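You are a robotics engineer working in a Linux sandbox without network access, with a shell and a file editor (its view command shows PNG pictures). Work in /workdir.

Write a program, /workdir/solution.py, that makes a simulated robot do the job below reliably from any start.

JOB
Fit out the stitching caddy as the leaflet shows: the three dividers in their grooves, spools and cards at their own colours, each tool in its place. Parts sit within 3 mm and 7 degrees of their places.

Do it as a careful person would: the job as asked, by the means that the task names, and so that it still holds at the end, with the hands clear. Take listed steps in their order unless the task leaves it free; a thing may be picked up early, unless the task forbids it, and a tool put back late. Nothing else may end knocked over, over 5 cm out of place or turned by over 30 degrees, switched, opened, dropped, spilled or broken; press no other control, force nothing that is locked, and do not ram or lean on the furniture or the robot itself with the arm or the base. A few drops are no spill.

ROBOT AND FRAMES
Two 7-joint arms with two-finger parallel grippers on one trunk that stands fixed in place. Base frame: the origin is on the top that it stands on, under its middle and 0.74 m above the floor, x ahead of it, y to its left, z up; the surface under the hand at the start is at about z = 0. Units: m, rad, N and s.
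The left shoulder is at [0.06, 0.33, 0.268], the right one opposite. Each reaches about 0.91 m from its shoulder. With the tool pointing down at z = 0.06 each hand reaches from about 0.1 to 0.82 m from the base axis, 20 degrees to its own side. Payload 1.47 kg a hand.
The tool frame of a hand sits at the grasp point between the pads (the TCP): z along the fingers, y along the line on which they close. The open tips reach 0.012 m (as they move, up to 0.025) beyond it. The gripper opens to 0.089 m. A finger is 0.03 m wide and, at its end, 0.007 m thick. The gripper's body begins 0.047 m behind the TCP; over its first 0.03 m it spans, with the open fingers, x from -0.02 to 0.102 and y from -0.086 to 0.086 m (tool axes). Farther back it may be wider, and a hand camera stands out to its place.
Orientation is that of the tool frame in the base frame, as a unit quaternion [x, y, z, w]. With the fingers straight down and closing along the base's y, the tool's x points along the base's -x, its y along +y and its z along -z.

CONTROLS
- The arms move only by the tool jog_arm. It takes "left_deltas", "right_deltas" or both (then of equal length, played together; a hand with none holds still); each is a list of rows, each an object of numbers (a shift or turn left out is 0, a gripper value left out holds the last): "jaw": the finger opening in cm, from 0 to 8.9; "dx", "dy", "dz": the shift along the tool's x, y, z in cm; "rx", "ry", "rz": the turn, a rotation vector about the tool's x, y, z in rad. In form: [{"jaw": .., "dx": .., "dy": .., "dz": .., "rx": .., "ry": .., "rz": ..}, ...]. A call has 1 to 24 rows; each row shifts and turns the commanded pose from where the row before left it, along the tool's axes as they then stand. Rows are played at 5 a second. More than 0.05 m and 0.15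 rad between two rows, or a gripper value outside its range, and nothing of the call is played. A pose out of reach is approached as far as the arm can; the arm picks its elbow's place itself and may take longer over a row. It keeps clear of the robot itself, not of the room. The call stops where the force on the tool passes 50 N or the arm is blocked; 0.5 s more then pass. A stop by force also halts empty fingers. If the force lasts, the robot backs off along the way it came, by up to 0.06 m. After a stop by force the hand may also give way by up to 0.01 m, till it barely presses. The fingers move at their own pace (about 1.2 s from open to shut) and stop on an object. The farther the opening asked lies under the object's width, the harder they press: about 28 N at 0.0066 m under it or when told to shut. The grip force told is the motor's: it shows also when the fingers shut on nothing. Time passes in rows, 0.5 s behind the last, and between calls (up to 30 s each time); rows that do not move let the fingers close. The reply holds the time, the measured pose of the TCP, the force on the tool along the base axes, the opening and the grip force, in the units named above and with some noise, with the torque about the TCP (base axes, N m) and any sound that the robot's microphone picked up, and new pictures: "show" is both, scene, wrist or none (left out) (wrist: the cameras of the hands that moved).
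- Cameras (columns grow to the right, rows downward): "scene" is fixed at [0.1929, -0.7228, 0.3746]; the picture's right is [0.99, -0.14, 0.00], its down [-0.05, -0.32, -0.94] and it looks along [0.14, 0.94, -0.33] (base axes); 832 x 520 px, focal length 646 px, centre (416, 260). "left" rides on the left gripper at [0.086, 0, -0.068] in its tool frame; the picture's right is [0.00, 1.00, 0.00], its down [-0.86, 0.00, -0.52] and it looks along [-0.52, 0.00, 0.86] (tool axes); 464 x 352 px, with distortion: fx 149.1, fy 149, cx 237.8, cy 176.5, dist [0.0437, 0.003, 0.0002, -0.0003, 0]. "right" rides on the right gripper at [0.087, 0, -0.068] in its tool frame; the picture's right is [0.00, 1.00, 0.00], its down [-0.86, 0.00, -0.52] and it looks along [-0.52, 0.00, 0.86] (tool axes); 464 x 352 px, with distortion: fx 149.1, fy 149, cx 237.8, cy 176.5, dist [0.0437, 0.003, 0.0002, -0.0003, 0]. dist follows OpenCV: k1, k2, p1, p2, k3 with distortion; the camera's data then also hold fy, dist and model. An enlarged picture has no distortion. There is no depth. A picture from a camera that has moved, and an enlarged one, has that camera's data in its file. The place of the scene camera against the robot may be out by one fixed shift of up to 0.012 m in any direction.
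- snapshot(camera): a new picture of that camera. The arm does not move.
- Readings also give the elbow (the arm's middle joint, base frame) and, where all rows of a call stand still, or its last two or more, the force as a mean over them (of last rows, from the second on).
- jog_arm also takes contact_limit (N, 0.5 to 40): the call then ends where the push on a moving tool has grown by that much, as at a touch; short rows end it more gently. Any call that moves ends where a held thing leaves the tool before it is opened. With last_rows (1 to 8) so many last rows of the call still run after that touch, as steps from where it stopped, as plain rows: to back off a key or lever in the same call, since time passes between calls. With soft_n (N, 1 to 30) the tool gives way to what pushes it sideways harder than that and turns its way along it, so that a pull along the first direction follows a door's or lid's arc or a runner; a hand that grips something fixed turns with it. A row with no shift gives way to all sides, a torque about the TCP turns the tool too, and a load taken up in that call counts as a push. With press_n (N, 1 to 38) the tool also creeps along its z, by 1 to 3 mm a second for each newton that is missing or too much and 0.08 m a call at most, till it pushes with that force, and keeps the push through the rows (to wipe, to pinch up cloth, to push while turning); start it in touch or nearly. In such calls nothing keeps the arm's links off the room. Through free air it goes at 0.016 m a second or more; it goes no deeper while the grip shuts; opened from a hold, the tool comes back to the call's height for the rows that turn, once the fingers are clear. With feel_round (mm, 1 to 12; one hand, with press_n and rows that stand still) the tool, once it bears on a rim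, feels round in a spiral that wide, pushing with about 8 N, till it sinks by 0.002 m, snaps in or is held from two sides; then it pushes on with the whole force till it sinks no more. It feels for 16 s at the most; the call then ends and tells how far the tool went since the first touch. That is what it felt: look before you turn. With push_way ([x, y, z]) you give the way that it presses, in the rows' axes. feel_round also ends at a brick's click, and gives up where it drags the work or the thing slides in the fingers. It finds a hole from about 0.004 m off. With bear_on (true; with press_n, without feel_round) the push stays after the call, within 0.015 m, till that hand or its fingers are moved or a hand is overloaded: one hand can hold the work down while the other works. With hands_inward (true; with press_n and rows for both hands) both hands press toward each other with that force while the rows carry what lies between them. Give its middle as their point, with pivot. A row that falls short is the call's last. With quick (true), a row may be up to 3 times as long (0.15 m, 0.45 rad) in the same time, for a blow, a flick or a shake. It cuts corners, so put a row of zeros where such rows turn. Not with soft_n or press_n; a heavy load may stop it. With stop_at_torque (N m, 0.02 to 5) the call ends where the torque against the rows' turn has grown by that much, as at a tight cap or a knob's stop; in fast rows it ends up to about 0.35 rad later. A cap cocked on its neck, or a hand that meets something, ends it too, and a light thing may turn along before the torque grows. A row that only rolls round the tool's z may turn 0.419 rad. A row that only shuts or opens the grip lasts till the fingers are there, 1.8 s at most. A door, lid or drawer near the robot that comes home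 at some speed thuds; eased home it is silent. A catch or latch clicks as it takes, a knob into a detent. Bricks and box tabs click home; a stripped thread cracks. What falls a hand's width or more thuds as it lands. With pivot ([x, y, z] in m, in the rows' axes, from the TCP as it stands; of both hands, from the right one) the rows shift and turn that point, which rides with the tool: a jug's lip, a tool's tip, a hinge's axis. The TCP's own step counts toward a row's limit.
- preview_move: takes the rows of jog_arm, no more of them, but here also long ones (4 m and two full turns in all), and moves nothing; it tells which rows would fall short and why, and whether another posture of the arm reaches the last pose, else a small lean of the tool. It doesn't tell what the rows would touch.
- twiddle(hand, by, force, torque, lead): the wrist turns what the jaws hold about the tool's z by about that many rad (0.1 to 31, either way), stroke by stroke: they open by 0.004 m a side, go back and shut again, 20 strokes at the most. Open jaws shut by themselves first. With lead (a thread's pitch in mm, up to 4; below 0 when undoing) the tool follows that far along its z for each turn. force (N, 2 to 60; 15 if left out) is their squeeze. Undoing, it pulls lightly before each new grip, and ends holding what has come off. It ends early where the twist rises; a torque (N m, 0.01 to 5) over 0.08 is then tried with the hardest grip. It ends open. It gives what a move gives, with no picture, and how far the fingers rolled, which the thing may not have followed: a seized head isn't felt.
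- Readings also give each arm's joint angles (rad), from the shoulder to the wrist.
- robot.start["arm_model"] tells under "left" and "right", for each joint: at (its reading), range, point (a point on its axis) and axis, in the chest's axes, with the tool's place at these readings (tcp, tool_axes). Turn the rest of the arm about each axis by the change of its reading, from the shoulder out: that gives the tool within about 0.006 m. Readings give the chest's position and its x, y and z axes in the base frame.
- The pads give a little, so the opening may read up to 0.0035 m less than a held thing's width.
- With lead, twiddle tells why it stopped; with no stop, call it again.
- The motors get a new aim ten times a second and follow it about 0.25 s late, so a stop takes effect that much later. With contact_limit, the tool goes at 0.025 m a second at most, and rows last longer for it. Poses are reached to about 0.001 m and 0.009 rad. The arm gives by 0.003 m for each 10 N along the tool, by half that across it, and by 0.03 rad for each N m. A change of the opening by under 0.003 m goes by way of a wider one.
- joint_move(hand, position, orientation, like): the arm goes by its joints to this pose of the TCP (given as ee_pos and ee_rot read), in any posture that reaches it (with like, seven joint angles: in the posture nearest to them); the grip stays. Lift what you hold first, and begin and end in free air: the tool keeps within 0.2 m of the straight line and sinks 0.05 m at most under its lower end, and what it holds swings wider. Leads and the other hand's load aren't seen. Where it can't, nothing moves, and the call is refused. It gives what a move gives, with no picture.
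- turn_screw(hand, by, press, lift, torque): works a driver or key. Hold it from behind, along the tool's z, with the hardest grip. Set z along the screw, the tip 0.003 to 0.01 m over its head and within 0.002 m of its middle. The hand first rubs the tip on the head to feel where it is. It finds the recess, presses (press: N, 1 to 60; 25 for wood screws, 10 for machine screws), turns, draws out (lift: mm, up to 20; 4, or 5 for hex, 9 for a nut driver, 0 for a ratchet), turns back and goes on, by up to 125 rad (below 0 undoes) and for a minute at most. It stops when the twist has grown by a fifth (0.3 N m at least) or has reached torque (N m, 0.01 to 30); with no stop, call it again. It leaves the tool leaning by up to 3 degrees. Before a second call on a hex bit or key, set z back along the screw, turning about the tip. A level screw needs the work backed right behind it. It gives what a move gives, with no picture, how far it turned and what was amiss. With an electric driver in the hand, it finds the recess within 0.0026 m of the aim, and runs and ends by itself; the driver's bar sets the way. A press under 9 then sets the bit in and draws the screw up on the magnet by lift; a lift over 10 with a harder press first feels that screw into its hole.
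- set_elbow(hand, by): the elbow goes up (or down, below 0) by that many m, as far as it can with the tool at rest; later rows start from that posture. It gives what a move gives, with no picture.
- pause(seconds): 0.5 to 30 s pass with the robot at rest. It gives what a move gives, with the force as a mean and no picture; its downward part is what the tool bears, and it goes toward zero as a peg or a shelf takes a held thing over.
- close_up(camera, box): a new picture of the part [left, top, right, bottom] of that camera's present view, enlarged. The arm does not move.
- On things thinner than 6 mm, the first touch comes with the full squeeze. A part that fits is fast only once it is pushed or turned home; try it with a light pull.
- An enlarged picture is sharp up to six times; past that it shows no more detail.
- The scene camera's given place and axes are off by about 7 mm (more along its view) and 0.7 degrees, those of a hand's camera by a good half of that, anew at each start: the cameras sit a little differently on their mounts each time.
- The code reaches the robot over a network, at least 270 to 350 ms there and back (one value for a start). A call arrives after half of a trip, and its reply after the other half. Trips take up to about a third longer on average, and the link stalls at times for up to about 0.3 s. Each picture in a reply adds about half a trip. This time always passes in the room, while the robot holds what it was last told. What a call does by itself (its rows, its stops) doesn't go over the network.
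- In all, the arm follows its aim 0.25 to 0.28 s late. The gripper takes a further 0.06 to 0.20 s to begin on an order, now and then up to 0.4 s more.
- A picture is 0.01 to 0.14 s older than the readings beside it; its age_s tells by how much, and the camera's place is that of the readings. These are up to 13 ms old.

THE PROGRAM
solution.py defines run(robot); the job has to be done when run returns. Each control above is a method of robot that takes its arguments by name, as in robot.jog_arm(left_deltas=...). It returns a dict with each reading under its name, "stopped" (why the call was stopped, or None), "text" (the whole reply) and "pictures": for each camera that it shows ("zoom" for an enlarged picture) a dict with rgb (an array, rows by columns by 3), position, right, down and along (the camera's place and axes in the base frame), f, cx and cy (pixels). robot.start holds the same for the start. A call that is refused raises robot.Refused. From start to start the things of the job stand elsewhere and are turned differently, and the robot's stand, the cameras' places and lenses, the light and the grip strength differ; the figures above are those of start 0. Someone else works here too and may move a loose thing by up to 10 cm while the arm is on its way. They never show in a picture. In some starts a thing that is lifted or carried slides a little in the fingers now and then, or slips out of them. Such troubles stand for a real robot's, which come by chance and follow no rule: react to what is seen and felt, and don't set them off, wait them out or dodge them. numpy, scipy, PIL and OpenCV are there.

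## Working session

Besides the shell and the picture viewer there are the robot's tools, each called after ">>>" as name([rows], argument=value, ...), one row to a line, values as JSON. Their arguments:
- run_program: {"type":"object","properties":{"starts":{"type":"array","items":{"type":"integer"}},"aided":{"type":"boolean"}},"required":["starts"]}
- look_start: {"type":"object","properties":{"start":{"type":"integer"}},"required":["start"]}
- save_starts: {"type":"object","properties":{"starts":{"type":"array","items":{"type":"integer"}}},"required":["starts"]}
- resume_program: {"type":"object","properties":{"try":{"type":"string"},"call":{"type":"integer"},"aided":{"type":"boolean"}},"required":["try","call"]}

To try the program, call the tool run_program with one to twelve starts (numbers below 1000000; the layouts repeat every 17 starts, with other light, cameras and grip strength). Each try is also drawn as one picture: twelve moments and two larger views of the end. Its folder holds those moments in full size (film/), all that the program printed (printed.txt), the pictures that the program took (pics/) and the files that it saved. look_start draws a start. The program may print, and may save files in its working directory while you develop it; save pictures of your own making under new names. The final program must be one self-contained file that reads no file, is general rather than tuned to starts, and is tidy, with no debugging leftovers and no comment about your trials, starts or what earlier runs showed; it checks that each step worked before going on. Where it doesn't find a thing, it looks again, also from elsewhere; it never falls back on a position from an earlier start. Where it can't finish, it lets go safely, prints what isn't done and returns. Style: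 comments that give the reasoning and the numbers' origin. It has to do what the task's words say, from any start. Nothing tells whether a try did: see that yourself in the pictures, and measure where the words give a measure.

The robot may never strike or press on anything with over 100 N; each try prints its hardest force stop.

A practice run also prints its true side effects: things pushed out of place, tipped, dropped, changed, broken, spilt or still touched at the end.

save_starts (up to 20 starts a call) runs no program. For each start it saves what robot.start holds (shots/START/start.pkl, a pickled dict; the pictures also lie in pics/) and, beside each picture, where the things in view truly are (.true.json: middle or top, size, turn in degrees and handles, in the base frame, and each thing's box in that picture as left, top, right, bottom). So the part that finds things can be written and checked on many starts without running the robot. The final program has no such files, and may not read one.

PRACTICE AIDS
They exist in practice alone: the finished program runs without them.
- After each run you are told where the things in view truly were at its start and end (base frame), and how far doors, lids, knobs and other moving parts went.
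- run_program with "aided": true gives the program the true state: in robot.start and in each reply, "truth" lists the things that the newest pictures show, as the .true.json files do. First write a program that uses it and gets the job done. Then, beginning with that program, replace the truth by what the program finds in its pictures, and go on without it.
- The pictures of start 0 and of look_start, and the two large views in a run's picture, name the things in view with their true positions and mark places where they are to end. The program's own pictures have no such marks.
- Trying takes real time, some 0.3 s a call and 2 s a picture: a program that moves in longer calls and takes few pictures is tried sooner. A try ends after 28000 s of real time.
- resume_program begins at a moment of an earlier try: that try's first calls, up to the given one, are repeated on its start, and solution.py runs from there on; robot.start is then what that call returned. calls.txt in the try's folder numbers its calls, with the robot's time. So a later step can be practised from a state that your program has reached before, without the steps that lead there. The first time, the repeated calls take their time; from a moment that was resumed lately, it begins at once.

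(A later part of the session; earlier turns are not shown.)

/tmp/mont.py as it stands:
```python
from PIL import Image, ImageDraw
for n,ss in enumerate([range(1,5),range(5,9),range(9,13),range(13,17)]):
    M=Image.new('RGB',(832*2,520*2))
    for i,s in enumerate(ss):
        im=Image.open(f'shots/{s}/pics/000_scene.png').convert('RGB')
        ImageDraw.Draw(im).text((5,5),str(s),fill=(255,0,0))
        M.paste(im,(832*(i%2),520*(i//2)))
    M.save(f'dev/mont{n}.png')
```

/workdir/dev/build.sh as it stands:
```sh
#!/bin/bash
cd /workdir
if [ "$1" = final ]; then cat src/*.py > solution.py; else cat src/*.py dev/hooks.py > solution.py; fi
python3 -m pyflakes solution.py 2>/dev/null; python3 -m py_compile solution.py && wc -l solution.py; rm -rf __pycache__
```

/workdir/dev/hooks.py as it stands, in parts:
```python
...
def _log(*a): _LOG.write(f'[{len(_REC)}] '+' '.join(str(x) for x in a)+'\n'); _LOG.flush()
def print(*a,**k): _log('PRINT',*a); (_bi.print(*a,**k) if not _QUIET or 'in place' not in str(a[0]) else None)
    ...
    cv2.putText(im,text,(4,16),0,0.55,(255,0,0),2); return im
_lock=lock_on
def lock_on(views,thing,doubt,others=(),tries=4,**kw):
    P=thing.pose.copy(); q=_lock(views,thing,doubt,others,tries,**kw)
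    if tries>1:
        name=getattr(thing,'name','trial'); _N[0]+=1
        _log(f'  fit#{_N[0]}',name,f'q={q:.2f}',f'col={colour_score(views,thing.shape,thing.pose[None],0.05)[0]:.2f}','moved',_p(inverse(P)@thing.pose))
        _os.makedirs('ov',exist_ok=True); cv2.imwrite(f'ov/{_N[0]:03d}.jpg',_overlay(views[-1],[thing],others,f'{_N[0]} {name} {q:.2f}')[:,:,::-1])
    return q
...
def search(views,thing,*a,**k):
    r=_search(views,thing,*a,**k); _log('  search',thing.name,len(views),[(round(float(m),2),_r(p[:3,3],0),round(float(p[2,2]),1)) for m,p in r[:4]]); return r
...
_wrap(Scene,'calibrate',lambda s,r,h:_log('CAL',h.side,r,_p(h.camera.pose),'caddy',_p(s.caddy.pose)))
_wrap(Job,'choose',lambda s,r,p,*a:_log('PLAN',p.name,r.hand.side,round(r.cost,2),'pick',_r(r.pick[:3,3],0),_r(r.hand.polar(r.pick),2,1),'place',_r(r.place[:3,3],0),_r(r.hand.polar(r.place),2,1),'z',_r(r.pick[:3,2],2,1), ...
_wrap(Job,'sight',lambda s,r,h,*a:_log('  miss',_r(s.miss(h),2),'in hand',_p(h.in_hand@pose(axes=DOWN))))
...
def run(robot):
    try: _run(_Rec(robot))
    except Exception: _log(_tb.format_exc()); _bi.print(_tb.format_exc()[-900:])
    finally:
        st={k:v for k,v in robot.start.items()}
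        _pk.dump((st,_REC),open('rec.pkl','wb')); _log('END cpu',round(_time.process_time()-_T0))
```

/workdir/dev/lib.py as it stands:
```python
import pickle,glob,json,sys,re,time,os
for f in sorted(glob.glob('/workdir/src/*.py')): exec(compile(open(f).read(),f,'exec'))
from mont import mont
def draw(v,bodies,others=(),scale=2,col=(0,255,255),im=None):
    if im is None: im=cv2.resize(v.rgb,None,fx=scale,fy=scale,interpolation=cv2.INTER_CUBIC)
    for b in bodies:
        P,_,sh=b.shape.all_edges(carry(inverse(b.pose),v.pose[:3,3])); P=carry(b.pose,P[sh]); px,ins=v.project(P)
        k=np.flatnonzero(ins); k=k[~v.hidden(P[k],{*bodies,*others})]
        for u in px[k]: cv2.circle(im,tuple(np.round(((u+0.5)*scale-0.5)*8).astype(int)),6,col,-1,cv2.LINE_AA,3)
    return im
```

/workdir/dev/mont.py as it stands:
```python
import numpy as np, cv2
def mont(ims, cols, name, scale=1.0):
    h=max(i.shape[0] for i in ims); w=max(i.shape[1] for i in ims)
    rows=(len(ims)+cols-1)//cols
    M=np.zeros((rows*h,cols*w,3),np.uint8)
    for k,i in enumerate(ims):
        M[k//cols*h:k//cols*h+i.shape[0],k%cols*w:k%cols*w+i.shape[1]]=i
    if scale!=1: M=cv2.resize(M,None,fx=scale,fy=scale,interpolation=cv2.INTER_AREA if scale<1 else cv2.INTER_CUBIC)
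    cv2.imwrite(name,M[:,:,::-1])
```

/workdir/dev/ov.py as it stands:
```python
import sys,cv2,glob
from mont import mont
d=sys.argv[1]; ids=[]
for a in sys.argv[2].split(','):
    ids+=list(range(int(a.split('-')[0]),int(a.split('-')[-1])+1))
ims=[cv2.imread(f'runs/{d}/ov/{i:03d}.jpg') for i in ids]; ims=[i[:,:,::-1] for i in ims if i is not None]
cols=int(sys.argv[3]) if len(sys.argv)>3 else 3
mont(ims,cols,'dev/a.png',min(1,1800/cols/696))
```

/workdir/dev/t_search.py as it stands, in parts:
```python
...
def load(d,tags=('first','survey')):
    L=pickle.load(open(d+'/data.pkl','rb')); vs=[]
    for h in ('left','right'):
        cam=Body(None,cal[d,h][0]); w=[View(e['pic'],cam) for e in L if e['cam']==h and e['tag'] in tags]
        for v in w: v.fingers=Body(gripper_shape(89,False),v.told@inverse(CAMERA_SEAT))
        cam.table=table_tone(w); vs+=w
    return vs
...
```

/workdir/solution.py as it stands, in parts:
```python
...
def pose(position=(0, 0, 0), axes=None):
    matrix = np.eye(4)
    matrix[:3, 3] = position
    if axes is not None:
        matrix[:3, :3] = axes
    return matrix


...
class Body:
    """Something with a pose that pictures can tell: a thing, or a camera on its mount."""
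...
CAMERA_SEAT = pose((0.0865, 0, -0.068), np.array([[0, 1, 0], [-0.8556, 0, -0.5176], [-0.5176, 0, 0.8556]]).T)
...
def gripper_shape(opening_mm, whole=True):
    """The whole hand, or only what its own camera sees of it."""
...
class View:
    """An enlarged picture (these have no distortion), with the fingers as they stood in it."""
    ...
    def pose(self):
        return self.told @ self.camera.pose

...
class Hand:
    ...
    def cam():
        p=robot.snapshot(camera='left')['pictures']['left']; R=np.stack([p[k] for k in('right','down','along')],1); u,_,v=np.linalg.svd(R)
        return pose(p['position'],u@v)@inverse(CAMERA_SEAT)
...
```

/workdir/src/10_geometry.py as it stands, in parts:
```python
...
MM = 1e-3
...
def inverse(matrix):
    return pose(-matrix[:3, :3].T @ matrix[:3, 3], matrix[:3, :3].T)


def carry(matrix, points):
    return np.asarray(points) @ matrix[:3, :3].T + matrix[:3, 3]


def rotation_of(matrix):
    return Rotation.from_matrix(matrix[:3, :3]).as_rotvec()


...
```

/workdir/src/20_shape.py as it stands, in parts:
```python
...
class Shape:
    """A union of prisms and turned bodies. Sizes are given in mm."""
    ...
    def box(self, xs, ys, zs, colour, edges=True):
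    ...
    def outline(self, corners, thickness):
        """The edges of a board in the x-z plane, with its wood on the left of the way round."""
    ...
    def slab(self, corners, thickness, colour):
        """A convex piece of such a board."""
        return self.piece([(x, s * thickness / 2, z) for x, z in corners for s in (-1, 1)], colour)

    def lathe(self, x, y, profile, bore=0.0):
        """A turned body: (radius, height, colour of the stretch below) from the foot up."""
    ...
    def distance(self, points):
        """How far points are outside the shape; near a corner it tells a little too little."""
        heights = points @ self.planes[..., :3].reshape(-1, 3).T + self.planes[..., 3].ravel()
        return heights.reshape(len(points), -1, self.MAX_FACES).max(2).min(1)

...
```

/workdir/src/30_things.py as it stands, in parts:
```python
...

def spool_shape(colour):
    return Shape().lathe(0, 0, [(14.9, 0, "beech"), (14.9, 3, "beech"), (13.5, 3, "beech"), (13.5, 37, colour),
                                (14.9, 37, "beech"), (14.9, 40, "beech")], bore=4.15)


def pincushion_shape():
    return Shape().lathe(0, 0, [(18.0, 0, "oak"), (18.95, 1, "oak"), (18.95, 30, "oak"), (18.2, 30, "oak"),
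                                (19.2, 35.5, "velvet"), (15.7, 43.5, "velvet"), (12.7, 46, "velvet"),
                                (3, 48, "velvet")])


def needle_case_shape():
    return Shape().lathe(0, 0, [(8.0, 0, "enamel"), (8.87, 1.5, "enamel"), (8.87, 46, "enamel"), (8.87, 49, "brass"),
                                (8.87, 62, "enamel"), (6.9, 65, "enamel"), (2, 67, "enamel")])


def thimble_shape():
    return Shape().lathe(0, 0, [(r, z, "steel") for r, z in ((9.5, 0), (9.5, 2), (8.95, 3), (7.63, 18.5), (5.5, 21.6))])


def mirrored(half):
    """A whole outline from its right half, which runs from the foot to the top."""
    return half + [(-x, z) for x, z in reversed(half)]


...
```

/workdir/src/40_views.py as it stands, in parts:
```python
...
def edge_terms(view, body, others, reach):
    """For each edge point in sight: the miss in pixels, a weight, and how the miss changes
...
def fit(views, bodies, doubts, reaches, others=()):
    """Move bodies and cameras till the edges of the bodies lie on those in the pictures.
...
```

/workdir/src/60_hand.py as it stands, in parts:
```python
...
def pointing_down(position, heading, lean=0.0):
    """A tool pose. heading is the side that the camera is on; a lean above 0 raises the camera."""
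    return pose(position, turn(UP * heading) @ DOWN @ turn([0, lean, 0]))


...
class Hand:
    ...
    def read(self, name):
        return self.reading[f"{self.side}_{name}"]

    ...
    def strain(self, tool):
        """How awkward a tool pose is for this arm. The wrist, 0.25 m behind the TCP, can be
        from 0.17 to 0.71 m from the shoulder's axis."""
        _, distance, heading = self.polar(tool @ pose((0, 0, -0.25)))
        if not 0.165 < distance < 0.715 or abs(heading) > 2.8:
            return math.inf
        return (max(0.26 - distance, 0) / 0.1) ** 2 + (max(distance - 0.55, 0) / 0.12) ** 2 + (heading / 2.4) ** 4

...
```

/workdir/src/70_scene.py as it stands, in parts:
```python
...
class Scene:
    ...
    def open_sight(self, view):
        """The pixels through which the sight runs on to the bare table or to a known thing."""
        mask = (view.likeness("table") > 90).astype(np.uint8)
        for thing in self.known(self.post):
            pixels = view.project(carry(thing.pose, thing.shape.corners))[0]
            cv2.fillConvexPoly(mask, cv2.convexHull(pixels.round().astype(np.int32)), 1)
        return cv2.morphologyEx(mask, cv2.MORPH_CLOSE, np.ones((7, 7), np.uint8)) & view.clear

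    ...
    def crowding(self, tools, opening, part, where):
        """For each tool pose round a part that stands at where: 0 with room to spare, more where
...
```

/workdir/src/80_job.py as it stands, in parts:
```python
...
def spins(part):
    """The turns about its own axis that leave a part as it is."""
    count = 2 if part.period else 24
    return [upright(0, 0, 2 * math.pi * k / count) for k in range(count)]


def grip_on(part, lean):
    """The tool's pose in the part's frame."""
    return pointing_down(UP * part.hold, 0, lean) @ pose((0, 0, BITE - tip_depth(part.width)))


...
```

```bash
cd /workdir; cat > dev/t_lat.py <<'E'
from lib import *
o=pickle.load(open('runs/013_start0/lat.pkl','rb'))
T0=pointing_down((0.33,0.10,0.12),0.6)
six=lambda T,B:np.r_[(T[:3,3]-B[:3,3])*1000,rotation_of(T@inverse(B))*1000]
trim=np.mean([six(c,r) for _,T,r,c,_ in o],0); print('trim',trim.round(2))
np.set_printoptions(linewidth=200,suppress=True,precision=1)
A=np.array([six(c,T0)-trim for g,T,r,c,_ in o if g=='jog'])
for j in range(6): print('sorted',j,np.sort(A[:,j]))
print('jog err sd',np.array([six(c,T)-trim for g,T,r,c,_ in o if g=='jog']).std(0).round(2).tolist())
for g,T,r,c,t in o:
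    if g!='jog': print(g,t,six(c,T)-trim)
E
python3 dev/t_lat.py
```

```text
trim [ 0.93  0.47  0.27 -1.42 -0.77 -1.53]
sorted 0 [-1.8 -1.2 -1.2 -1.  -0.4 -0.4 -0.3 -0.3 -0.3 -0.3 -0.2 -0.   0.5  0.5  0.6  0.8  0.8  0.9  1.1  1.2  1.2  2.   2.1  2.3]
sorted 1 [-1.7 -1.7 -1.5 -1.4 -1.1 -0.7 -0.6 -0.4 -0.4 -0.3  0.1  0.1  0.1  0.8  0.8  0.9  1.1  1.3  1.3  1.4  1.4  1.5  1.7  2.1]
sorted 2 [-2.1 -2.  -1.8 -1.8 -1.1 -1.1 -0.9 -0.8 -0.3 -0.2 -0.2 -0.1  0.1  0.3  0.6  1.   1.1  1.1  1.1  1.1  1.3  1.4  1.4  2.6]
sorted 3 [-16.  -14.6 -13.6 -12.  -10.9 -10.   -9.4  -7.1  -7.   -3.3  -3.3  -2.3   2.8   4.2   4.4   4.9   5.6   6.    6.1   7.7  12.5  12.5  13.7  15.4]
sorted 4 [-11.3  -9.6  -9.5  -6.6  -5.4  -1.7  -1.1  -0.3   0.    1.4   1.8   1.9   2.2   2.2   3.5   4.2   4.4   7.9   9.8  10.5  10.7  11.6  11.6  16.1]
sorted 5 [-13.4 -13.  -12.1  -9.9  -9.5  -9.1  -6.8  -6.4  -5.3  -4.8   1.    1.1   1.1   1.9   3.8   3.8   4.1   4.3  10.   12.5  12.6  12.9  13.   13.1]
jog err sd [0.4, 0.35, 0.47, 2.4, 2.27, 2.53]
joint 44.1 [ 0.4  0.1  0.1  3.7  0.1 -0.3]
down 46.0 [-0.7 -0.1 -0.9  3.9  0.3 -0.6]
joint 47.5 [ 0.4  0.3 -0.3  0.3  5.1  3.1]
down 49.4 [-0.4  0.3 -0.8 -0.2 -1.4  3.5]
joint 51.0 [-0.1  0.1  0.2  1.1 -1.2  2.6]
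down 52.9 [ 0.6 -0.   0.   1.3 -1.2  2.3]
joint 54.4 [ 0.5  0.3 -0.2  2.3  0.5 -2.6]
down 56.3 [-0.5 -0.2 -0.2  2.5  1.  -2.6]
joint 57.8 [-0.2  0.4 -0.   0.  -2.5 -0.2]
down 59.7 [-0.2  0.1  0.  -0.2 -2.3 -0.4]
joint 61.3 [-0.5 -0.4 -0.2  3.5 -2.9 -0.1]
down 63.2 [ 0.1  0.5  0.3  4.  -2.2 -0.3]
joint 64.8 [-0.4  0.4 -0.5 -1.3 -2.8 -0.1]
down 66.7 [ 0.4  0.2  0.2 -1.6 -3.1 -0.1]
joint 68.2 [ 0.3  0.2 -0.2 -0.4  4.1 -1.9]
down 70.2 [ 0.1  0.1 -0.7 -0.1  4.6 -2.3]
joint 71.8 [ 0.1 -0.   0.3 -1.4  0.9 -1.1]
down 73.7 [ 0.3 -0.  -0.8 -1.2  1.4 -0.9]
joint 75.2 [-0.1 -0.2 -0.2  5.1  0.7 -2.4]
down 77.1 [-0.5 -0.2  0.3  4.9  0.6 -2.5]
joint 78.6 [ 0.4 -0.3  0.3 -1.5 -1.4 -1. ]
down 80.5 [-0.3 -0.2 -0.2 -0.5 -0.7 -1.1]
joint 82.0 [ 0.2 -0.2 -0.5 -4.5  0.2  0.3]
down 84.0 [ 0.  -0.5 -0.2 -4.2  0.7  0.4]
```

```bash
cd /workdir; cat >> dev/t_lat.py <<'E'
print()
A=np.array([six(c,T0)-trim for g,T,r,c,_ in o if g=='jog']); D=np.diff(A,axis=0)
for j in range(6): print('steps',j,D[:,j])
E
python3 dev/t_lat.py | tail -6; grep -h "jog . 1  t" runs/012_start*/log.txt | awk '{for(i=1;i<=NF;i++) if($i=="o") print $(i+1),$(i+2)}' | awk '$2>5{printf "%s/%s ",$1,$2}' | cut -c1-1200
```

```text
steps 0 [-1.   1.3 -2.3  1.8 -0.  -0.8  0.9 -2.3  1.4  0.  -0.1  0.   2.4 -2.3  1.4 -2.1  1.8 -2.   1.9 -0.8  2.2 -1.   1.2]
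steps 1 [ 2.6 -2.8  1.   0.4  0.1  1.8 -2.1  1.6 -2.6  0.3  2.8  0.7 -1.9  1.3 -0.1  0.4 -0.4 -0.5 -0.  -1.2 -0.7  1.2  0. ]
steps 2 [ 2.1 -0.1 -2.9  4.4 -3.7  2.4 -1.5  1.6 -1.3 -1.9  1.6  0.8  0.5 -1.2 -1.9  2.9 -2.1  1.4  0.9  0.3 -3.5  1.3  0.7]
steps 3 [ 26.  -21.9  -0.7  25.4  -9.3  -8.4  16.  -24.7  15.1   0.2 -16.4   8.7  -0.   15.8  -4.9  -2.    0.3 -22.    1.4  19.5 -12.    0.1   9.8]
steps 4 [ -3.7   2.6  -8.3  -0.3   0.3   1.3 -10.1  16.4 -19.3  -0.2  11.   -1.7   0.4 -11.4  27.5 -17.8   0.6   2.9   8.8 -16.1   9.8  -0.2   7.4]
steps 5 [-22.1  13.2  -0.2   1.   -8.3  -0.5   7.9 -14.5   0.4  17.1   8.9  -0.1   0.2  -8.8   8.3 -17.5  17.3 -22.4   0.5   0.3  12.9   0.   -9.1]
6.0/27.4 6.2/27.2 6.2/27.5 29.0/27.7 29.6/27.6 17.6/19.6 17.8/21.1 38.1/27.9 6.0/26.6 6.0/26.5 6.0/26.9 6.0/27.0 6.0/26.8 6.0/27.6 6.0/28.0 6.1/27.9 6.1/27.5 28.3/16.2 29.5/21.6 29.5/22.2 28.3/17.5 29.2/16.8 17.3/20.0 17.9/23.3 6.2/27.2 6.0/27.3 6.0/27.1 5.9/26.9 5.9/27.3 29.0/16.0 28.5/16.8 29.8/18.4 28.7/16.6 17.9/18.9 37.6/21.6 6.2/26.3 5.9/23.3 5.9/23.8 5.9/23.9 6.0/23.3 29.8/23.2 28.4/23.4 17.3/16.7 18.0/18.4 38.0/23.7 6.1/23.2 6.1/22.7 
```

```bash
cd /workdir; python3 - <<'E'
import cv2,numpy as np,pickle,sys
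sys.path.insert(0,'dev')
from mont import mont
st,rec=pickle.load(open('runs/012_start0/rec.pkl','rb'))
import re
L=open('runs/012_start0/log.txt').read()
ims=[]
for n in (26,44,28,48,73,75):
    i=int(re.search(r'\[(\d+)\]\s+fit#%d '%n,L)[1])-1
    im=cv2.imdecode(rec[i][2]['pictures']['zoom']['rgb'],1)
    ims.append(cv2.resize(im[40:352,110:370],None,fx=2.3,fy=2.3,interpolation=cv2.INTER_CUBIC))
mont(ims,3,'dev/a.png',1)
E
```

```text
(no output)
```

View /workdir/dev/a.png

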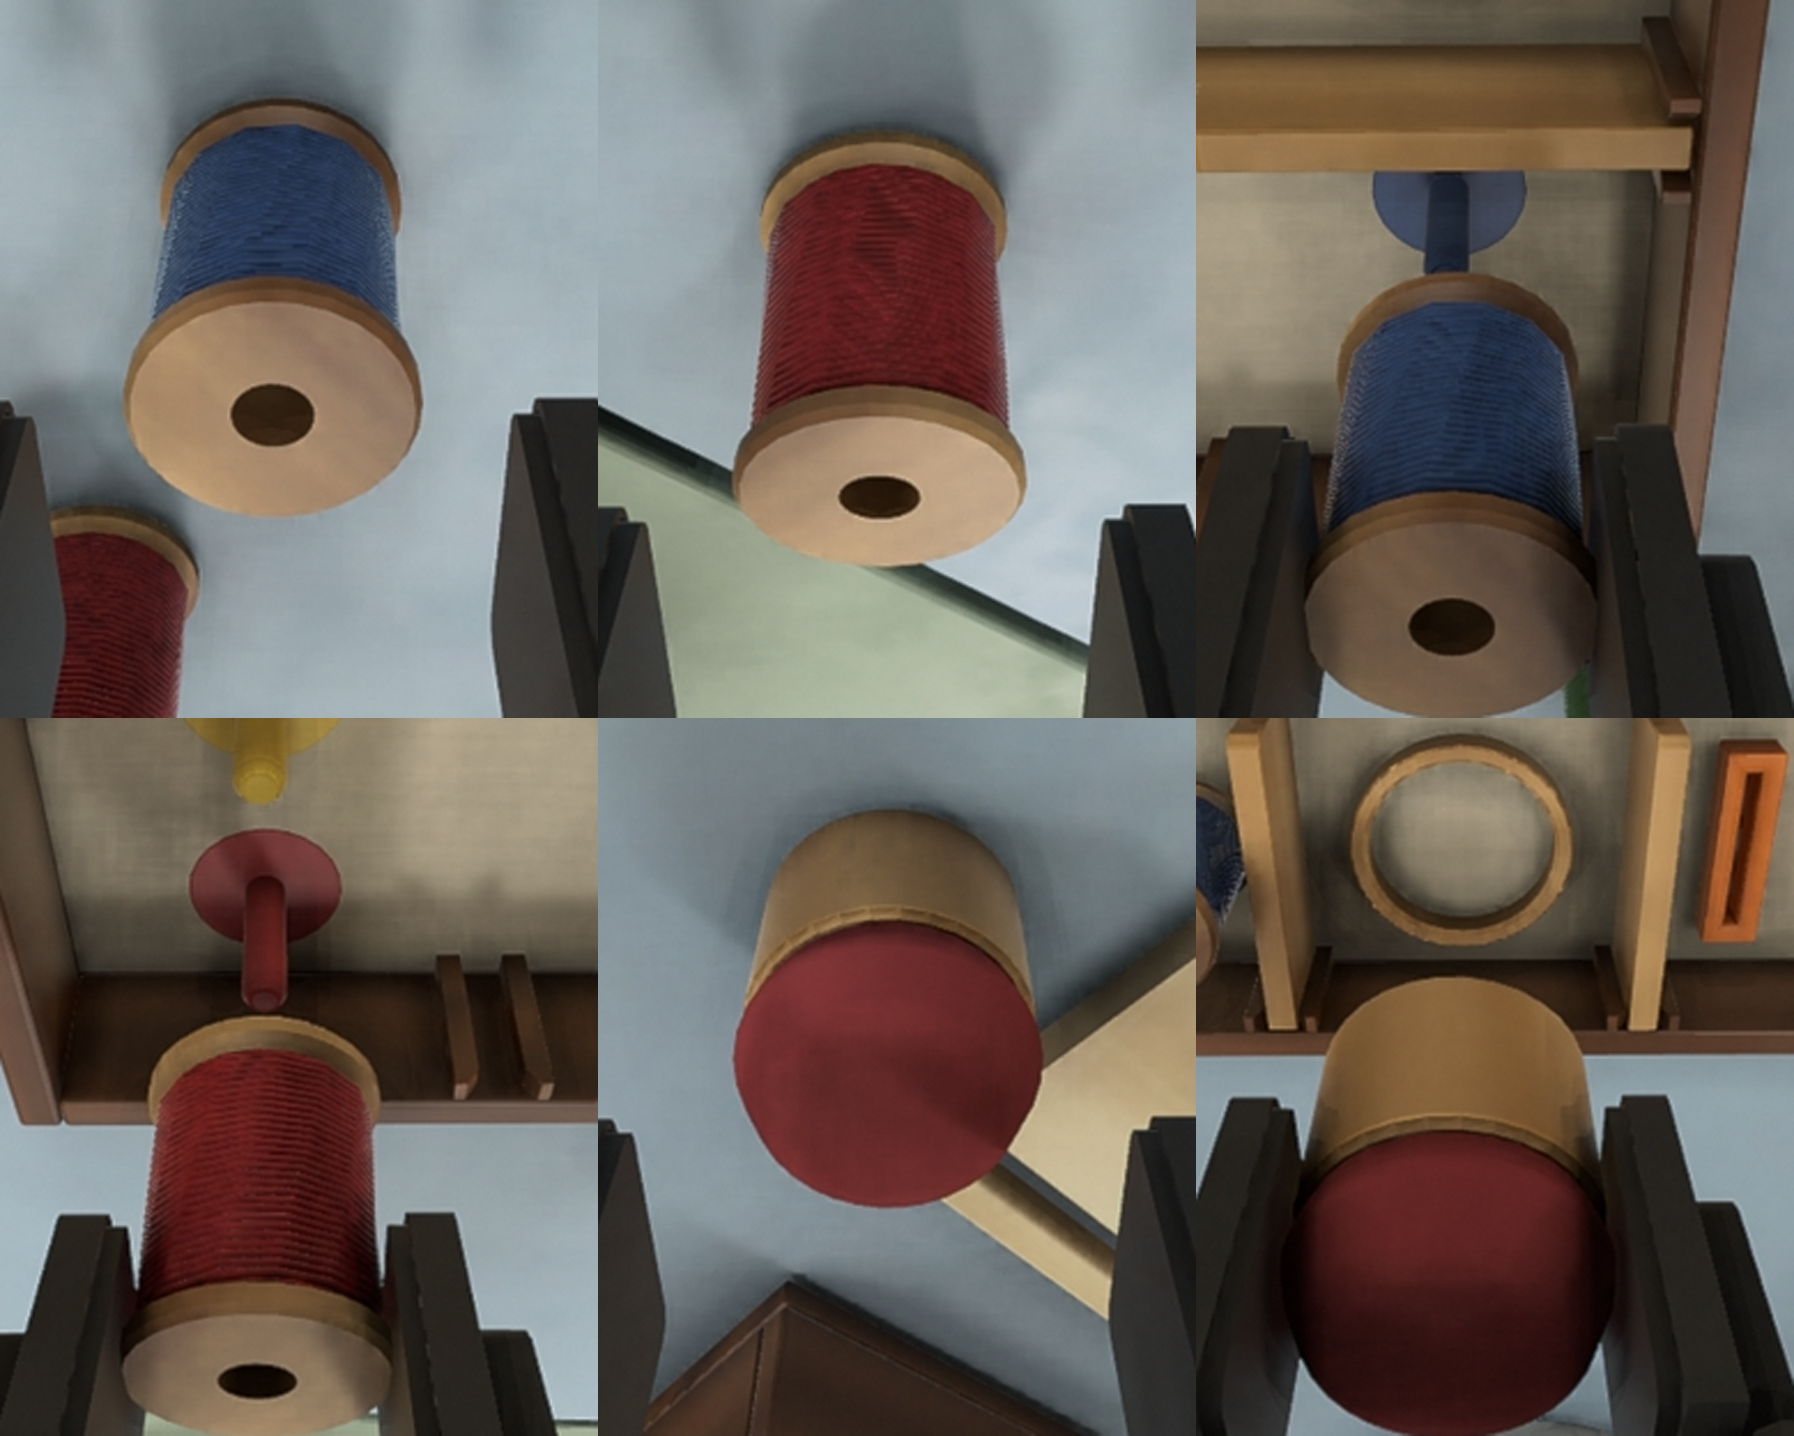

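```bash
cd /workdir; python3 - <<'E'
f='dev/hooks.py'; s=open(f).read()
s=s.replace("_lock=lock_on\n","""_FITS=[]; _STATES=[]; _JOB=[]
_vinit=View.__init__
def _vi(s,*a,**k): _vinit(s,*a,**k); s.idx=len(_REC)-1
View.__init__=_vi
def _vd(v): return dict(idx=v.idx,cam=v.camera.pose.copy(),table=getattr(v.camera,'table',None),tool=v.fingers.pose,opening=float(np.abs(v.fingers.shape.corners[:8,1]).min()*2000))
def _state(sc): return dict(n=len(_REC),things=[(t.name,None if t.pose is None else t.pose.copy(),t.lost,getattr(t,'seated',None)) for t in [sc.caddy,sc.divider_rack,sc.card_rack,*sc.parts]],cams={k:(h.camera.pose.copy(),getattr(h.camera,'table',None),h.trim) for k,h in sc.hands.items()},views=[_vd(v) for v in sc.views])
_lock=lock_on
""")
s=s.replace("        _os.makedirs('ov'","        _FITS.append(dict(n=_N[0],name=name,q=q,start=P,pose=thing.pose.copy(),doubt=doubt,views=[_vd(v) for v in views],others=[(getattr(o,'name',''),o.pose.copy()) for o in others]))\n        _os.makedirs('ov'")
s=s.replace("before=lambda s,p,*a:_log(","before=lambda s,p,*a:_STATES.append((p.name,_state(s.scene))) or _log(")
s=s.replace("_pk.dump((st,_REC),open('rec.pkl','wb'));","_pk.dump((st,_REC),open('rec.pkl','wb')); _pk.dump((_FITS,_STATES),open('fits.pkl','wb'));")
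open(f,'w').write(s)
E
cat > dev/replay.py <<'E'
# replays a recorded run against the present solution.py (offline), writing hooks' files to /tmp/replay/<run>
import sys,os,pickle,cv2,shutil
run=sys.argv[1]; st,rec=pickle.load(open(f'/workdir/runs/{run}/rec.pkl','rb'))
src=open(sys.argv[2] if len(sys.argv)>2 else '/workdir/solution.py').read()
os.makedirs(f'/tmp/replay/{run}',exist_ok=True); os.chdir(f'/tmp/replay/{run}')
class R:
    class Refused(Exception): pass
    start=st; i=0
    def __getattr__(s,name):
        def call(**kw):
            n,_,r=rec[R.i]; R.i+=1
            assert n==name,(R.i,n,name)
            if isinstance(r,tuple): raise R.Refused(r[1])
            return {**r,'pictures':{k:{**p,'rgb':cv2.imdecode(p['rgb'],1)} for k,p in r['pictures'].items()}}
        return call
g={'__name__':'sol'}; exec(compile(src,'solution.py','exec'),g); g['run'](R())
shutil.copy('fits.pkl',f'/workdir/runs/{run}/fits.pkl')
E
cat >> dev/lib.py <<'E'
class Run:
    """Recorded run: views and states."""
    def __init__(s,name):
        s.start,s.rec=pickle.load(open(f'/workdir/runs/{name}/rec.pkl','rb')); s.fits,s.states=pickle.load(open(f'/workdir/runs/{name}/fits.pkl','rb')); s.name=name
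    def view(s,d,cam=None):
        p=s.rec[d['idx']][2]['pictures']['zoom']; p={**p,'rgb':cv2.imdecode(p['rgb'],1)}
        if cam is None: cam=Body(where=d['cam']); cam.table=d['table']
        v=View(p,cam); v.fingers=Body(gripper_shape(round(d['opening']),False),d['tool']); v.idx=d['idx']; return v
    def view_at(s,i,state=-1):
        side=s.rec[i][1]['camera']; cp,tb,_=s.states[state][1]['cams'][side]
        r=next(s.rec[k][2] for k in range(i,-1,-1) if isinstance(s.rec[k][2],dict) and side+'_opening' in s.rec[k][2])
        v=s.view(dict(idx=i,cam=cp,table=tb,opening=r[side+'_opening']*1000,tool=np.eye(4))); v.fingers.pose=v.told@inverse(CAMERA_SEAT); return v
    def job(s,k):
        class R: start=s.start; Refused=ValueError
        job=Job(R()); sc=job.scene; st=s.states[k][1]
        for t,(n,p,lost,seated) in zip([sc.caddy,sc.divider_rack,sc.card_rack,*sc.parts],st['things']): t.pose,t.lost=p,lost; t.seated=seated
        for side,h in sc.hands.items(): h.camera.pose,h.camera.table,h.trim=st['cams'][side]
        sc.views=[s.view(d,sc.hands[s.rec[d['idx']][1]['camera']].camera) for d in st['views']]
        s0=s.states[0][1]; keep=[(t,t.pose,t.lost) for t in sc.parts]
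        for t,(n,p,lost,_) in zip(sc.parts,s0['things'][3:]): t.pose,t.lost=p,lost
        for v in sc.views: v.open_sight=sc.open_sight(v)
        for t,p,l in keep: t.pose,t.lost=p,l
        return job
E
dev/build.sh; export OMP_NUM_THREADS=1 OPENBLAS_NUM_THREADS=1; (for s in 0 1; do python3 dev/replay.py 012_start$s | tail -1; done) & (for s in 2 3; do python3 dev/replay.py 012_start$s | tail -1; done); wait; ls -la runs/012_start*/fits.pkl; tail -qn1 /tmp/replay/*/log.txt
```

```text
1476 solution.py
pink card: no hand can take it there
thimble: no hand can take it there
pincushion: no hand can take it there
pink card: no hand can take it there
-rw-r--r-- 1 agent agent 534354 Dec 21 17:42 runs/012_start0/fits.pkl
-rw-r--r-- 1 agent agent 532622 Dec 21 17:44 runs/012_start1/fits.pkl
-rw-r--r-- 1 agent agent 522788 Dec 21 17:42 runs/012_start2/fits.pkl
-rw-r--r-- 1 agent agent 539561 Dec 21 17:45 runs/012_start3/fits.pkl
[471] END cpu 149
[377] END cpu 135
[416] END cpu 195
[420] END cpu 153
```

```bash
cd /workdir; cat > dev/t_shape.py <<'E'
from lib import *
from scipy.optimize import minimize
runs=[Run(r) for r in sys.argv[2].split(',')]
kind=sys.argv[1]
def spool(p):
    rf,c,t1,t2,rt,H,b=p
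    return Shape().lathe(0,0,[(rf-c,0,'beech'),(rf,c,'beech'),(rf,t1,'beech'),(rt,t2,'beech'),(rt,H-t2,'red'),(rf,H-t1,'beech'),(rf,H-c,'beech'),(rf-c,H,'birch')],bore=b)
def thimble(p):
    r0,h0,r1,h1,r2,h2,r3,h3=p
    return Shape().lathe(0,0,[(r0,0,'steel'),(r0,h0,'steel'),(r1,h1,'steel'),(r2,h2,'steel'),(r3,h3,'white')])
def pin(p):
    r,c,h,r1,r2,h2,r3,h3,r4,h4=p
    return Shape().lathe(0,0,[(r-c,0,'oak'),(r,c,'oak'),(r,h-c,'oak'),(r1,h,'oak'),(r2,h2,'velvet'),(r3,h3,'velvet'),(r4,h4,'velvet'),(3,48,'velvet')])
def card(p):
    w,t,h1,h2,H,fw,ft,f0,f1,c=p
    shape = Shape().box((-fw, fw), (-ft, ft), (f0, f1), 'red')
    for half in ([(w, 0), (w, h1), (14, h1+.8)], [(14, h2-.9), (w, h2), (w, H-c), (w-c, H)]):
        shape.slab(mirrored(half), t, "white").outline(mirrored(half), t)
    return shape
mk,p0={'spool':(spool,[14.9,.9,3,3.2,13.1,40,4.15]),'thimble':(thimble,[9.5,2,8.95,3,7.63,18.5,5.5,21.6]),'pincushion':(pin,[18.95,.9,30,18.1,19.2,35.5,15.7,43.5,12.7,46]),'card':(card,[17,2.1,11,35.2,45.7,13.5,3.6,13,34.3,1.5])}[kind]
data=[]
for r in runs:
    seen=set()
    for f in r.fits:
        key=f['views'][-1]['idx']
        if kind in f['name'] and f['q']>0.45 and key not in seen and (len(f['views'])==2 or f['pose'][2,3]>0.02) and not np.allclose(f['doubt'][3],0.03):
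            seen.add(key); data.append(([r.view(d) for d in f['views']],f['pose'],f['pose'][2,3]>0.01))
data=data[::max(1,len(data)//18)]
print(len(data))
def score(p,detail=False):
    sh=mk(p); tot=0; ims=[]; qs=[]
    for vs,P,held in data:
        b=Body(sh,P); q=fit(vs,[b],{b:[.001,.001,.001 if held else .0003,.01 if held else .003,.02 if held else .003,0.01*(kind=='card')]},(1,.7,.7)); qs.append(q)
        for v in vs:
            m,w,_,_=edge_terms(v,b,[],0.0007)
            if len(m): tot+=np.mean(np.minimum(w*2,1)*np.exp(-(m/1.0)**2))/len(vs)
        if detail: ims.append(draw(vs[-1],[b])[60:704,200:760])
    if detail: print(np.round(qs,2)); mont(ims[:8],4,'dev/a.png',0.8)
    return -tot/len(data)
p=np.array(p0,float); best=score(p); print(best)
for step in (0.4,0.25,0.15,0.1):
  for rep in range(2):
    for i in range(len(p)):
        for s in (step,-step):
            q=p.copy(); q[i]+=s
            try: v=score(q)
            except Exception: continue
            if v<best: best,p=v,q; break
  print(step,round(best,3),p.round(2).tolist(),flush=True)
score(p,True)
E
export OMP_NUM_THREADS=1 OPENBLAS_NUM_THREADS=1; R=012_start0,012_start1,012_start2,012_start3; (python3 dev/t_shape.py thimble $R; cp dev/a.png dev/b.png;  python3 dev/t_shape.py pincushion $R; cp dev/a.png dev/c.png) > /tmp/o1 2>&1 & sleep 1; python3 dev/t_shape.py spool $R; cp dev/a.png dev/d.png; wait; cat /tmp/o1
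```

```text
21
-0.5436148133547045
0.4 -0.631 [14.9, 0.9, 3.0, 4.0, 13.5, 40.0, 4.15]
0.25 -0.653 [14.9, 0.9, 3.0, 4.5, 13.5, 39.75, 4.15]
0.15 -0.67 [14.9, 0.9, 3.0, 4.8, 13.5, 39.75, 4.0]
0.1 -0.671 [14.9, 0.9, 3.0, 4.9, 13.5, 39.75, 4.1]
[0.93 0.84 0.92 0.73 0.94 0.59 0.8  0.67 0.91 0.82 0.79 0.91 0.8  0.86
 0.77 0.9  0.74 0.82 0.88 0.89 0.87]
9
-0.5242476392374543
0.4 -0.598 [9.9, 2.4, 8.95, 3.0, 7.63, 18.9, 5.5, 21.6]
0.25 -0.606 [9.9, 1.9, 8.95, 2.5, 7.63, 18.9, 5.5, 21.6]
0.15 -0.606 [9.9, 1.9, 8.95, 2.5, 7.63, 18.9, 5.5, 21.6]
0.1 -0.623 [9.8, 1.8, 8.95, 2.5, 7.63, 19.1, 5.7, 21.6]
[0.62 0.81 0.76 0.65 0.76 0.84 0.59 0.8  0.81]
6
-0.7050533245866141
0.4 -0.734 [18.95, 1.3, 29.6, 18.1, 19.2, 35.5, 15.7, 43.5, 13.1, 46.0]
0.25 -0.737 [18.95, 1.3, 29.6, 17.85, 19.2, 35.5, 15.7, 43.5, 13.1, 45.75]
0.15 -0.754 [18.95, 1.45, 29.3, 17.85, 19.2, 35.65, 15.7, 43.5, 13.25, 45.75]
0.1 -0.755 [18.85, 1.45, 29.4, 17.85, 19.2, 35.65, 15.7, 43.5, 13.25, 45.75]
[0.97 0.89 0.99 0.72 0.98 0.89]
```

```bash
cd /workdir; python3 - <<'E'
f='src/30_things.py'; s=open(f).read()
a=s.index('def spool_shape'); b=s.index('def needle_case_shape')
s=s[:a]+'''def spool_shape(colour):
    return Shape().lathe(0, 0, [(14, 0, "beech"), (14.9, 0.9, "beech"), (14.9, 3, "beech"), (13.5, 4.9, "beech"),
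                                (13.5, 34.9, colour), (14.9, 36.8, "beech"), (14.9, 38.9, "beech"),
                                (14, 39.8, "oak")], bore=4.1)


def pincushion_shape():
    return Shape().lathe(0, 0, [(17.5, 0, "oak"), (18.9, 1.4, "oak"), (18.9, 28, "oak"), (17.85, 29.4, "oak"),
                                (19.2, 35.6, "velvet"), (15.7, 43.5, "velvet"), (13.2, 45.8, "velvet"),
                                (3, 48, "velvet")])


'''+s[b:]
s=s.replace("((9.5, 0), (9.5, 2), (8.95, 3), (7.63, 18.5), (5.5, 21.6))","((9.7, 0), (9.7, 1.8), (8.95, 2.5), (7.63, 19), (5.7, 21.6))")
open(f,'w').write(s)
E
cat > dev/t_plan.py <<'E'
from lib import *
r=Run(sys.argv[1]); k=[i for i,(n,_) in enumerate(r.states) if n==sys.argv[2]][0]; job=r.job(k); sc=job.scene
part=[p for p in sc.parts if p.name==sys.argv[2]][0]; print(part.pose[:3,3],part.lost)
np.set_printoptions(linewidth=200,precision=1,suppress=True)
for lean in (0,-.3,.3,-.55,.55):
    grip=grip_on(part,lean)
    for where,g in ((part.pose,JAW_TO_TAKE),(sc.caddy.pose@part.seat,JAW_TO_LEAVE)):
        tools=[where@s@grip for s in spins(part)]
        print(lean,np.array(sc.crowding(tools,part.width+g,part,where)))
        if where is part.pose: print('     ',*[np.array([h.strain(t) for t in tools]) for h in sc.hands.values()])
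        gr=gripper_shape(round((part.width+g)/MM)); 
        if part.period: print('   own',gr.distance(carry(inverse(tools[0])@where,part.shape.cloud)).min()*1000)
E
python3 dev/t_plan.py 012_start0 "teal card" | head -12; python3 dev/t_plan.py 012_start1 pincushion | cut -c1-250| grep -v "^ *\[" | head -12; grep -A12 "===== thimble" runs/012_start2/log.txt | head -12 | cut -c1-250; grep "search thimble" runs/012_start2/log.txt
```

```text
[ 3.31967524e-01 -1.57281144e-01 -1.52659332e-11] False
0 [0.2 0. ]
      [0.6 0. ] [1.3 0. ]
   own 2.899966243293303
0 [inf inf]
   own 1.3067686306852053
-0.3 [0. 0.]
      [0.5 0.2] [1. 0.]
   own 2.8999662432933033
-0.3 [inf inf]
   own 0.8999999999999885
0.3 [0.2 0. ]
0 [inf inf inf inf inf inf inf inf inf inf inf inf inf inf inf inf inf inf inf inf inf inf inf inf]
0 [1.8 inf inf inf 2.5 2.1 1.1 2.1 2.6 inf inf inf 2.  inf inf inf 2.7 2.6 1.6 2.6 3.1 inf inf inf]
-0.3 [inf inf inf inf 7.5 8.2 8.8 9.  9.2 inf inf inf inf inf inf inf inf inf inf inf inf inf inf inf]
-0.3 [inf inf inf inf inf inf inf inf inf inf inf inf inf inf inf inf inf inf inf inf inf inf inf inf]
0.3 [inf inf inf inf inf inf inf inf inf inf inf inf inf inf inf inf inf inf inf inf inf inf inf inf]
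0.3 [inf inf inf inf inf inf inf inf inf inf inf inf inf inf inf inf inf inf inf inf inf inf inf inf]
-0.55 [ inf  inf  inf  5.3  5.8  6.5  8.   8.5  9.2 10.7  inf  inf  inf  inf  inf  inf  inf  inf  inf  inf  inf  inf  inf  inf]
-0.55 [inf inf inf inf inf inf inf inf inf inf inf inf inf inf inf inf inf inf inf inf inf inf inf inf]
0.55 [ inf  inf  inf  inf  inf  inf  inf  inf  inf  inf  inf  inf  inf  inf  inf  6.6  7.   7.5  8.5  8.8  9.2 10.7  inf  inf]
0.55 [inf inf inf inf inf inf inf inf inf inf inf inf inf inf inf inf inf inf inf inf inf inf inf inf]
[289] ===== thimble cpu 130
[290] joi l 0  t 492.1 [154.5, -15.8, 239.1] F [0.1, -0.4, -0.2] o 40.8 0.1 q7 0.014  
[291] preview left hand would fall short: row 2, 3 (row 2: the arm would meet the other arm; short by 0.08 m and 0.419 rad; no clear posture reaches the last pose from here; it does with the tool turned by [-0.262, 0.0, 0.0] rad about the base 
[292] preview left hand would fall short: row 1, 2 (row 1: the arm would meet the other arm; short by 0.084 m and 0.087 rad; no clear posture reaches the last pose from here; it does with the tool turned by [-0.244, 0.07, 0.0] rad about the bas
[293] preview left hand would fall short: row 1, 2 (row 1: the arm would meet the other arm; short by 0.087 m and 0.192 rad; no clear posture reaches the last pose from here; it does with the tool turned by [-0.524, 0.0, 0.0] rad about the base
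[294] preview left hand would fall short: row 2, 3 (row 2: the arm would meet the other arm; short by 0.079 m and 0.593 rad; no clear posture reaches the last pose from here; it does with the tool turned by [-0.244, 0.07, 0.0] rad about the bas
[295] preview left hand would fall short: row 1, 2 (row 1: the arm would meet the other arm; short by 0.086 m and 0.279 rad; no clear posture reaches the last pose from here; it does with the tool turned by [-0.506, -0.14, 0.0] rad about the ba
[296] preview left hand would fall short: row 2, 3 (row 2: the arm would meet the other arm; short by 0.078 m and 0.506 rad; no clear posture reaches the last pose from here; it does with the tool turned by [-0.244, -0.07, 0.0] rad about the ba
[296] PRINT thimble: no hand can take it there
[296] ===== thimble cpu 133
[297] joi l 0  t 498.0 [154.7, -15.6, 238.8] F [-0.4, -0.5, 0.5] o 40.8 0.0 q7 0.012  
[298] preview left hand would fall short: row 2, 3 (row 2: the arm would meet the other arm; short by 0.08 m and 0.419 rad; no clear posture reaches the last pose from here; it does with the tool turned by [-0.262, 0.0, 0.0] rad about the base 
[47]   search thimble 16 [(0.42, [161.0, -241.0, 0.0], 1.0), (0.12, [-12.0, 42.0, -0.0], 1.0), (0.12, [-12.0, 42.0, -0.0], 1.0), (0.12, [106.0, 359.0, -0.0], 1.0)]
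```

```bash
cd /workdir; sed -n '/===== yellow spool/,/===== red/p' runs/012_start2/log.txt | grep -v "jog\|joi" | cut -c1-170 | head -14; for s in 0 1 2 3; do echo s$s; awk '/=====/{n=$3 $4;f=1} /miss/&&f{f=0; sub(/.*in hand/,""); printf "%s%s;",n,$0}' runs/012_start$s/log.txt | sed 's/ rot//g; s/, / /g; s/divider//g;s/spool//g'; echo; done; python3 dev/ov.py 012_start2 48,49,50,67,11,27 3
```

```text
[217] ===== yellow spool cpu 99
[220] PLAN yellow spool left 1.76 pick [315.0, 189.0, 53.0] [-0.5, 0.29, -0.8] place [329.0, 86.0, 61.0] [-0.74, 0.36, -0.91] z [0.08, -0.29, -0.96] [-0.02, -0.29, -0.96]
[223]   fit#48 yellow spool q=0.73 col=0.66 moved [0.6, 0.1, -0.0] rot [0.0, 0.0, -0.0]
[225]   fit#49 yellow spool q=0.36 col=0.34 moved [0.0, -0.0, -0.0] rot [0.0, 0.0, -0.0]
[225] PRINT yellow spool: it is not where it was
[230]   search yellow spool 4 [(0.5, [381.0, 233.0, -0.0], 1.0), (0.03, [328.0, 66.0, -0.0], 1.0), (0.03, [353.0, 84.0, -0.0], 1.0)]
[230] ===== yellow spool cpu 103
[233] PLAN yellow spool left 1.74 pick [377.0, 237.0, 53.0] [-0.29, 0.33, -0.5] place [329.0, 86.0, 61.0] [-0.74, 0.36, -0.91] z [0.21, -0.21, -0.96] [-0.02, -0.29, -0.96
[236]   fit#50 yellow spool q=0.79 col=0.67 moved [0.5, -0.4, -0.0] rot [-0.0, 0.0, -0.0]
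[238]   fit#51 yellow spool q=0.70 col=0.68 moved [-0.2, -0.1, -0.0] rot [0.0, 0.0, 0.0]
[244]   fit#52 caddy q=0.80 col=0.14 moved [0.2, -0.1, -0.0] rot [0.0, -0.0, 0.2]
[244]   fit#53 yellow spool q=0.58 col=0.63 moved [-0.2, 0.2, 0.2] rot [-0.1, -0.1, 0.0]
[244]   fit#54 yellow spool q=0.63 col=0.58 moved [0.2, -0.3, 1.9] rot [0.5, 0.5, 0.0]
[244]   miss [1.11, 0.69, 41.88] in hand [-10.4, 0.1, 49.7] rot [7.1, -17.0, -44.6]
s0
short [-0.9 0.3 39.0] [0.3 0.2 -0.1];short [0.4 0.3 39.3] [0.3 -0.3 -0.1];blue [-2.8 0.3 54.8] [1.0 0.4 -60.0];red [10.7 0.6 52.9] [-6.4 14.7 -44.7];thimblecpu [-1.4 0.3 32.5] [0.0 0.1 60.0];needlecase [-0.0 0.1 70.9] [0.3 0.2 30.0];pincushioncpu [-0.6 0.4 44.5] [0.1 0.3 45.0];handle [0.7 0.7 80.1] [1.0 -0.2 179.5];
s1
short [0.9 -0.2 40.4] [0.0 0.3 0.0];short [-1.9 -0.2 39.6] [-0.0 0.2 0.1];blue [-0.6 -0.6 59.2] [-0.6 2.5 -60.0];green [20.9 -0.6 47.2] [-12.0 30.9 -44.0];yellow [9.9 -0.4 49.9] [-2.5 15.8 -14.8];red [9.0 -0.1 52.7] [-4.6 16.4 -29.8];thimblecpu [0.2 -0.8 30.9] [0.1 -0.3 45.0];needlecase [29.4 -0.1 63.8] [-8.3 30.4 -29.2];handle [-0.4 0.0 79.2] [-0.3 -0.0 -0.0];
s2
short [-0.5 0.1 38.2] [-0.2 0.1 0.0];short [-2.0 -0.4 34.7] [0.5 -4.2 0.2];blue [-0.9 0.2 53.0] [0.6 -1.4 -44.9];yellow [-10.4 0.1 49.7] [7.1 -17.0 -44.6];red [-0.6 -0.1 54.9] [0.2 -0.3 -60.0];needlecase [15.4 -0.1 70.4] [0.1 17.3 -0.0];pincushioncpu [-0.1 0.5 47.8] [-0.8 0.8 30.0];handle [0.1 -0.2 81.4] [0.6 0.5 180.0];
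s3
short [0.5 0.2 38.0] [-0.0 0.0 -0.1];short [2.7 0.1 36.9] [-0.1 0.7 -0.0];blue [-0.0 -0.0 51.3] [0.8 -0.3 -60.0];red [-1.5 0.0 54.8] [0.5 -0.5 -30.0];thimblecpu [0.1 -0.4 29.9] [0.6 -0.6 75.0];needlecase [-0.8 -2.0 69.7] [2.5 0.8 -14.9];pincushioncpu [1.0 0.1 46.5] [0.5 0.7 45.0];handle [0.9 0.7 81.4] [0.0 -0.2 -0.2];
```

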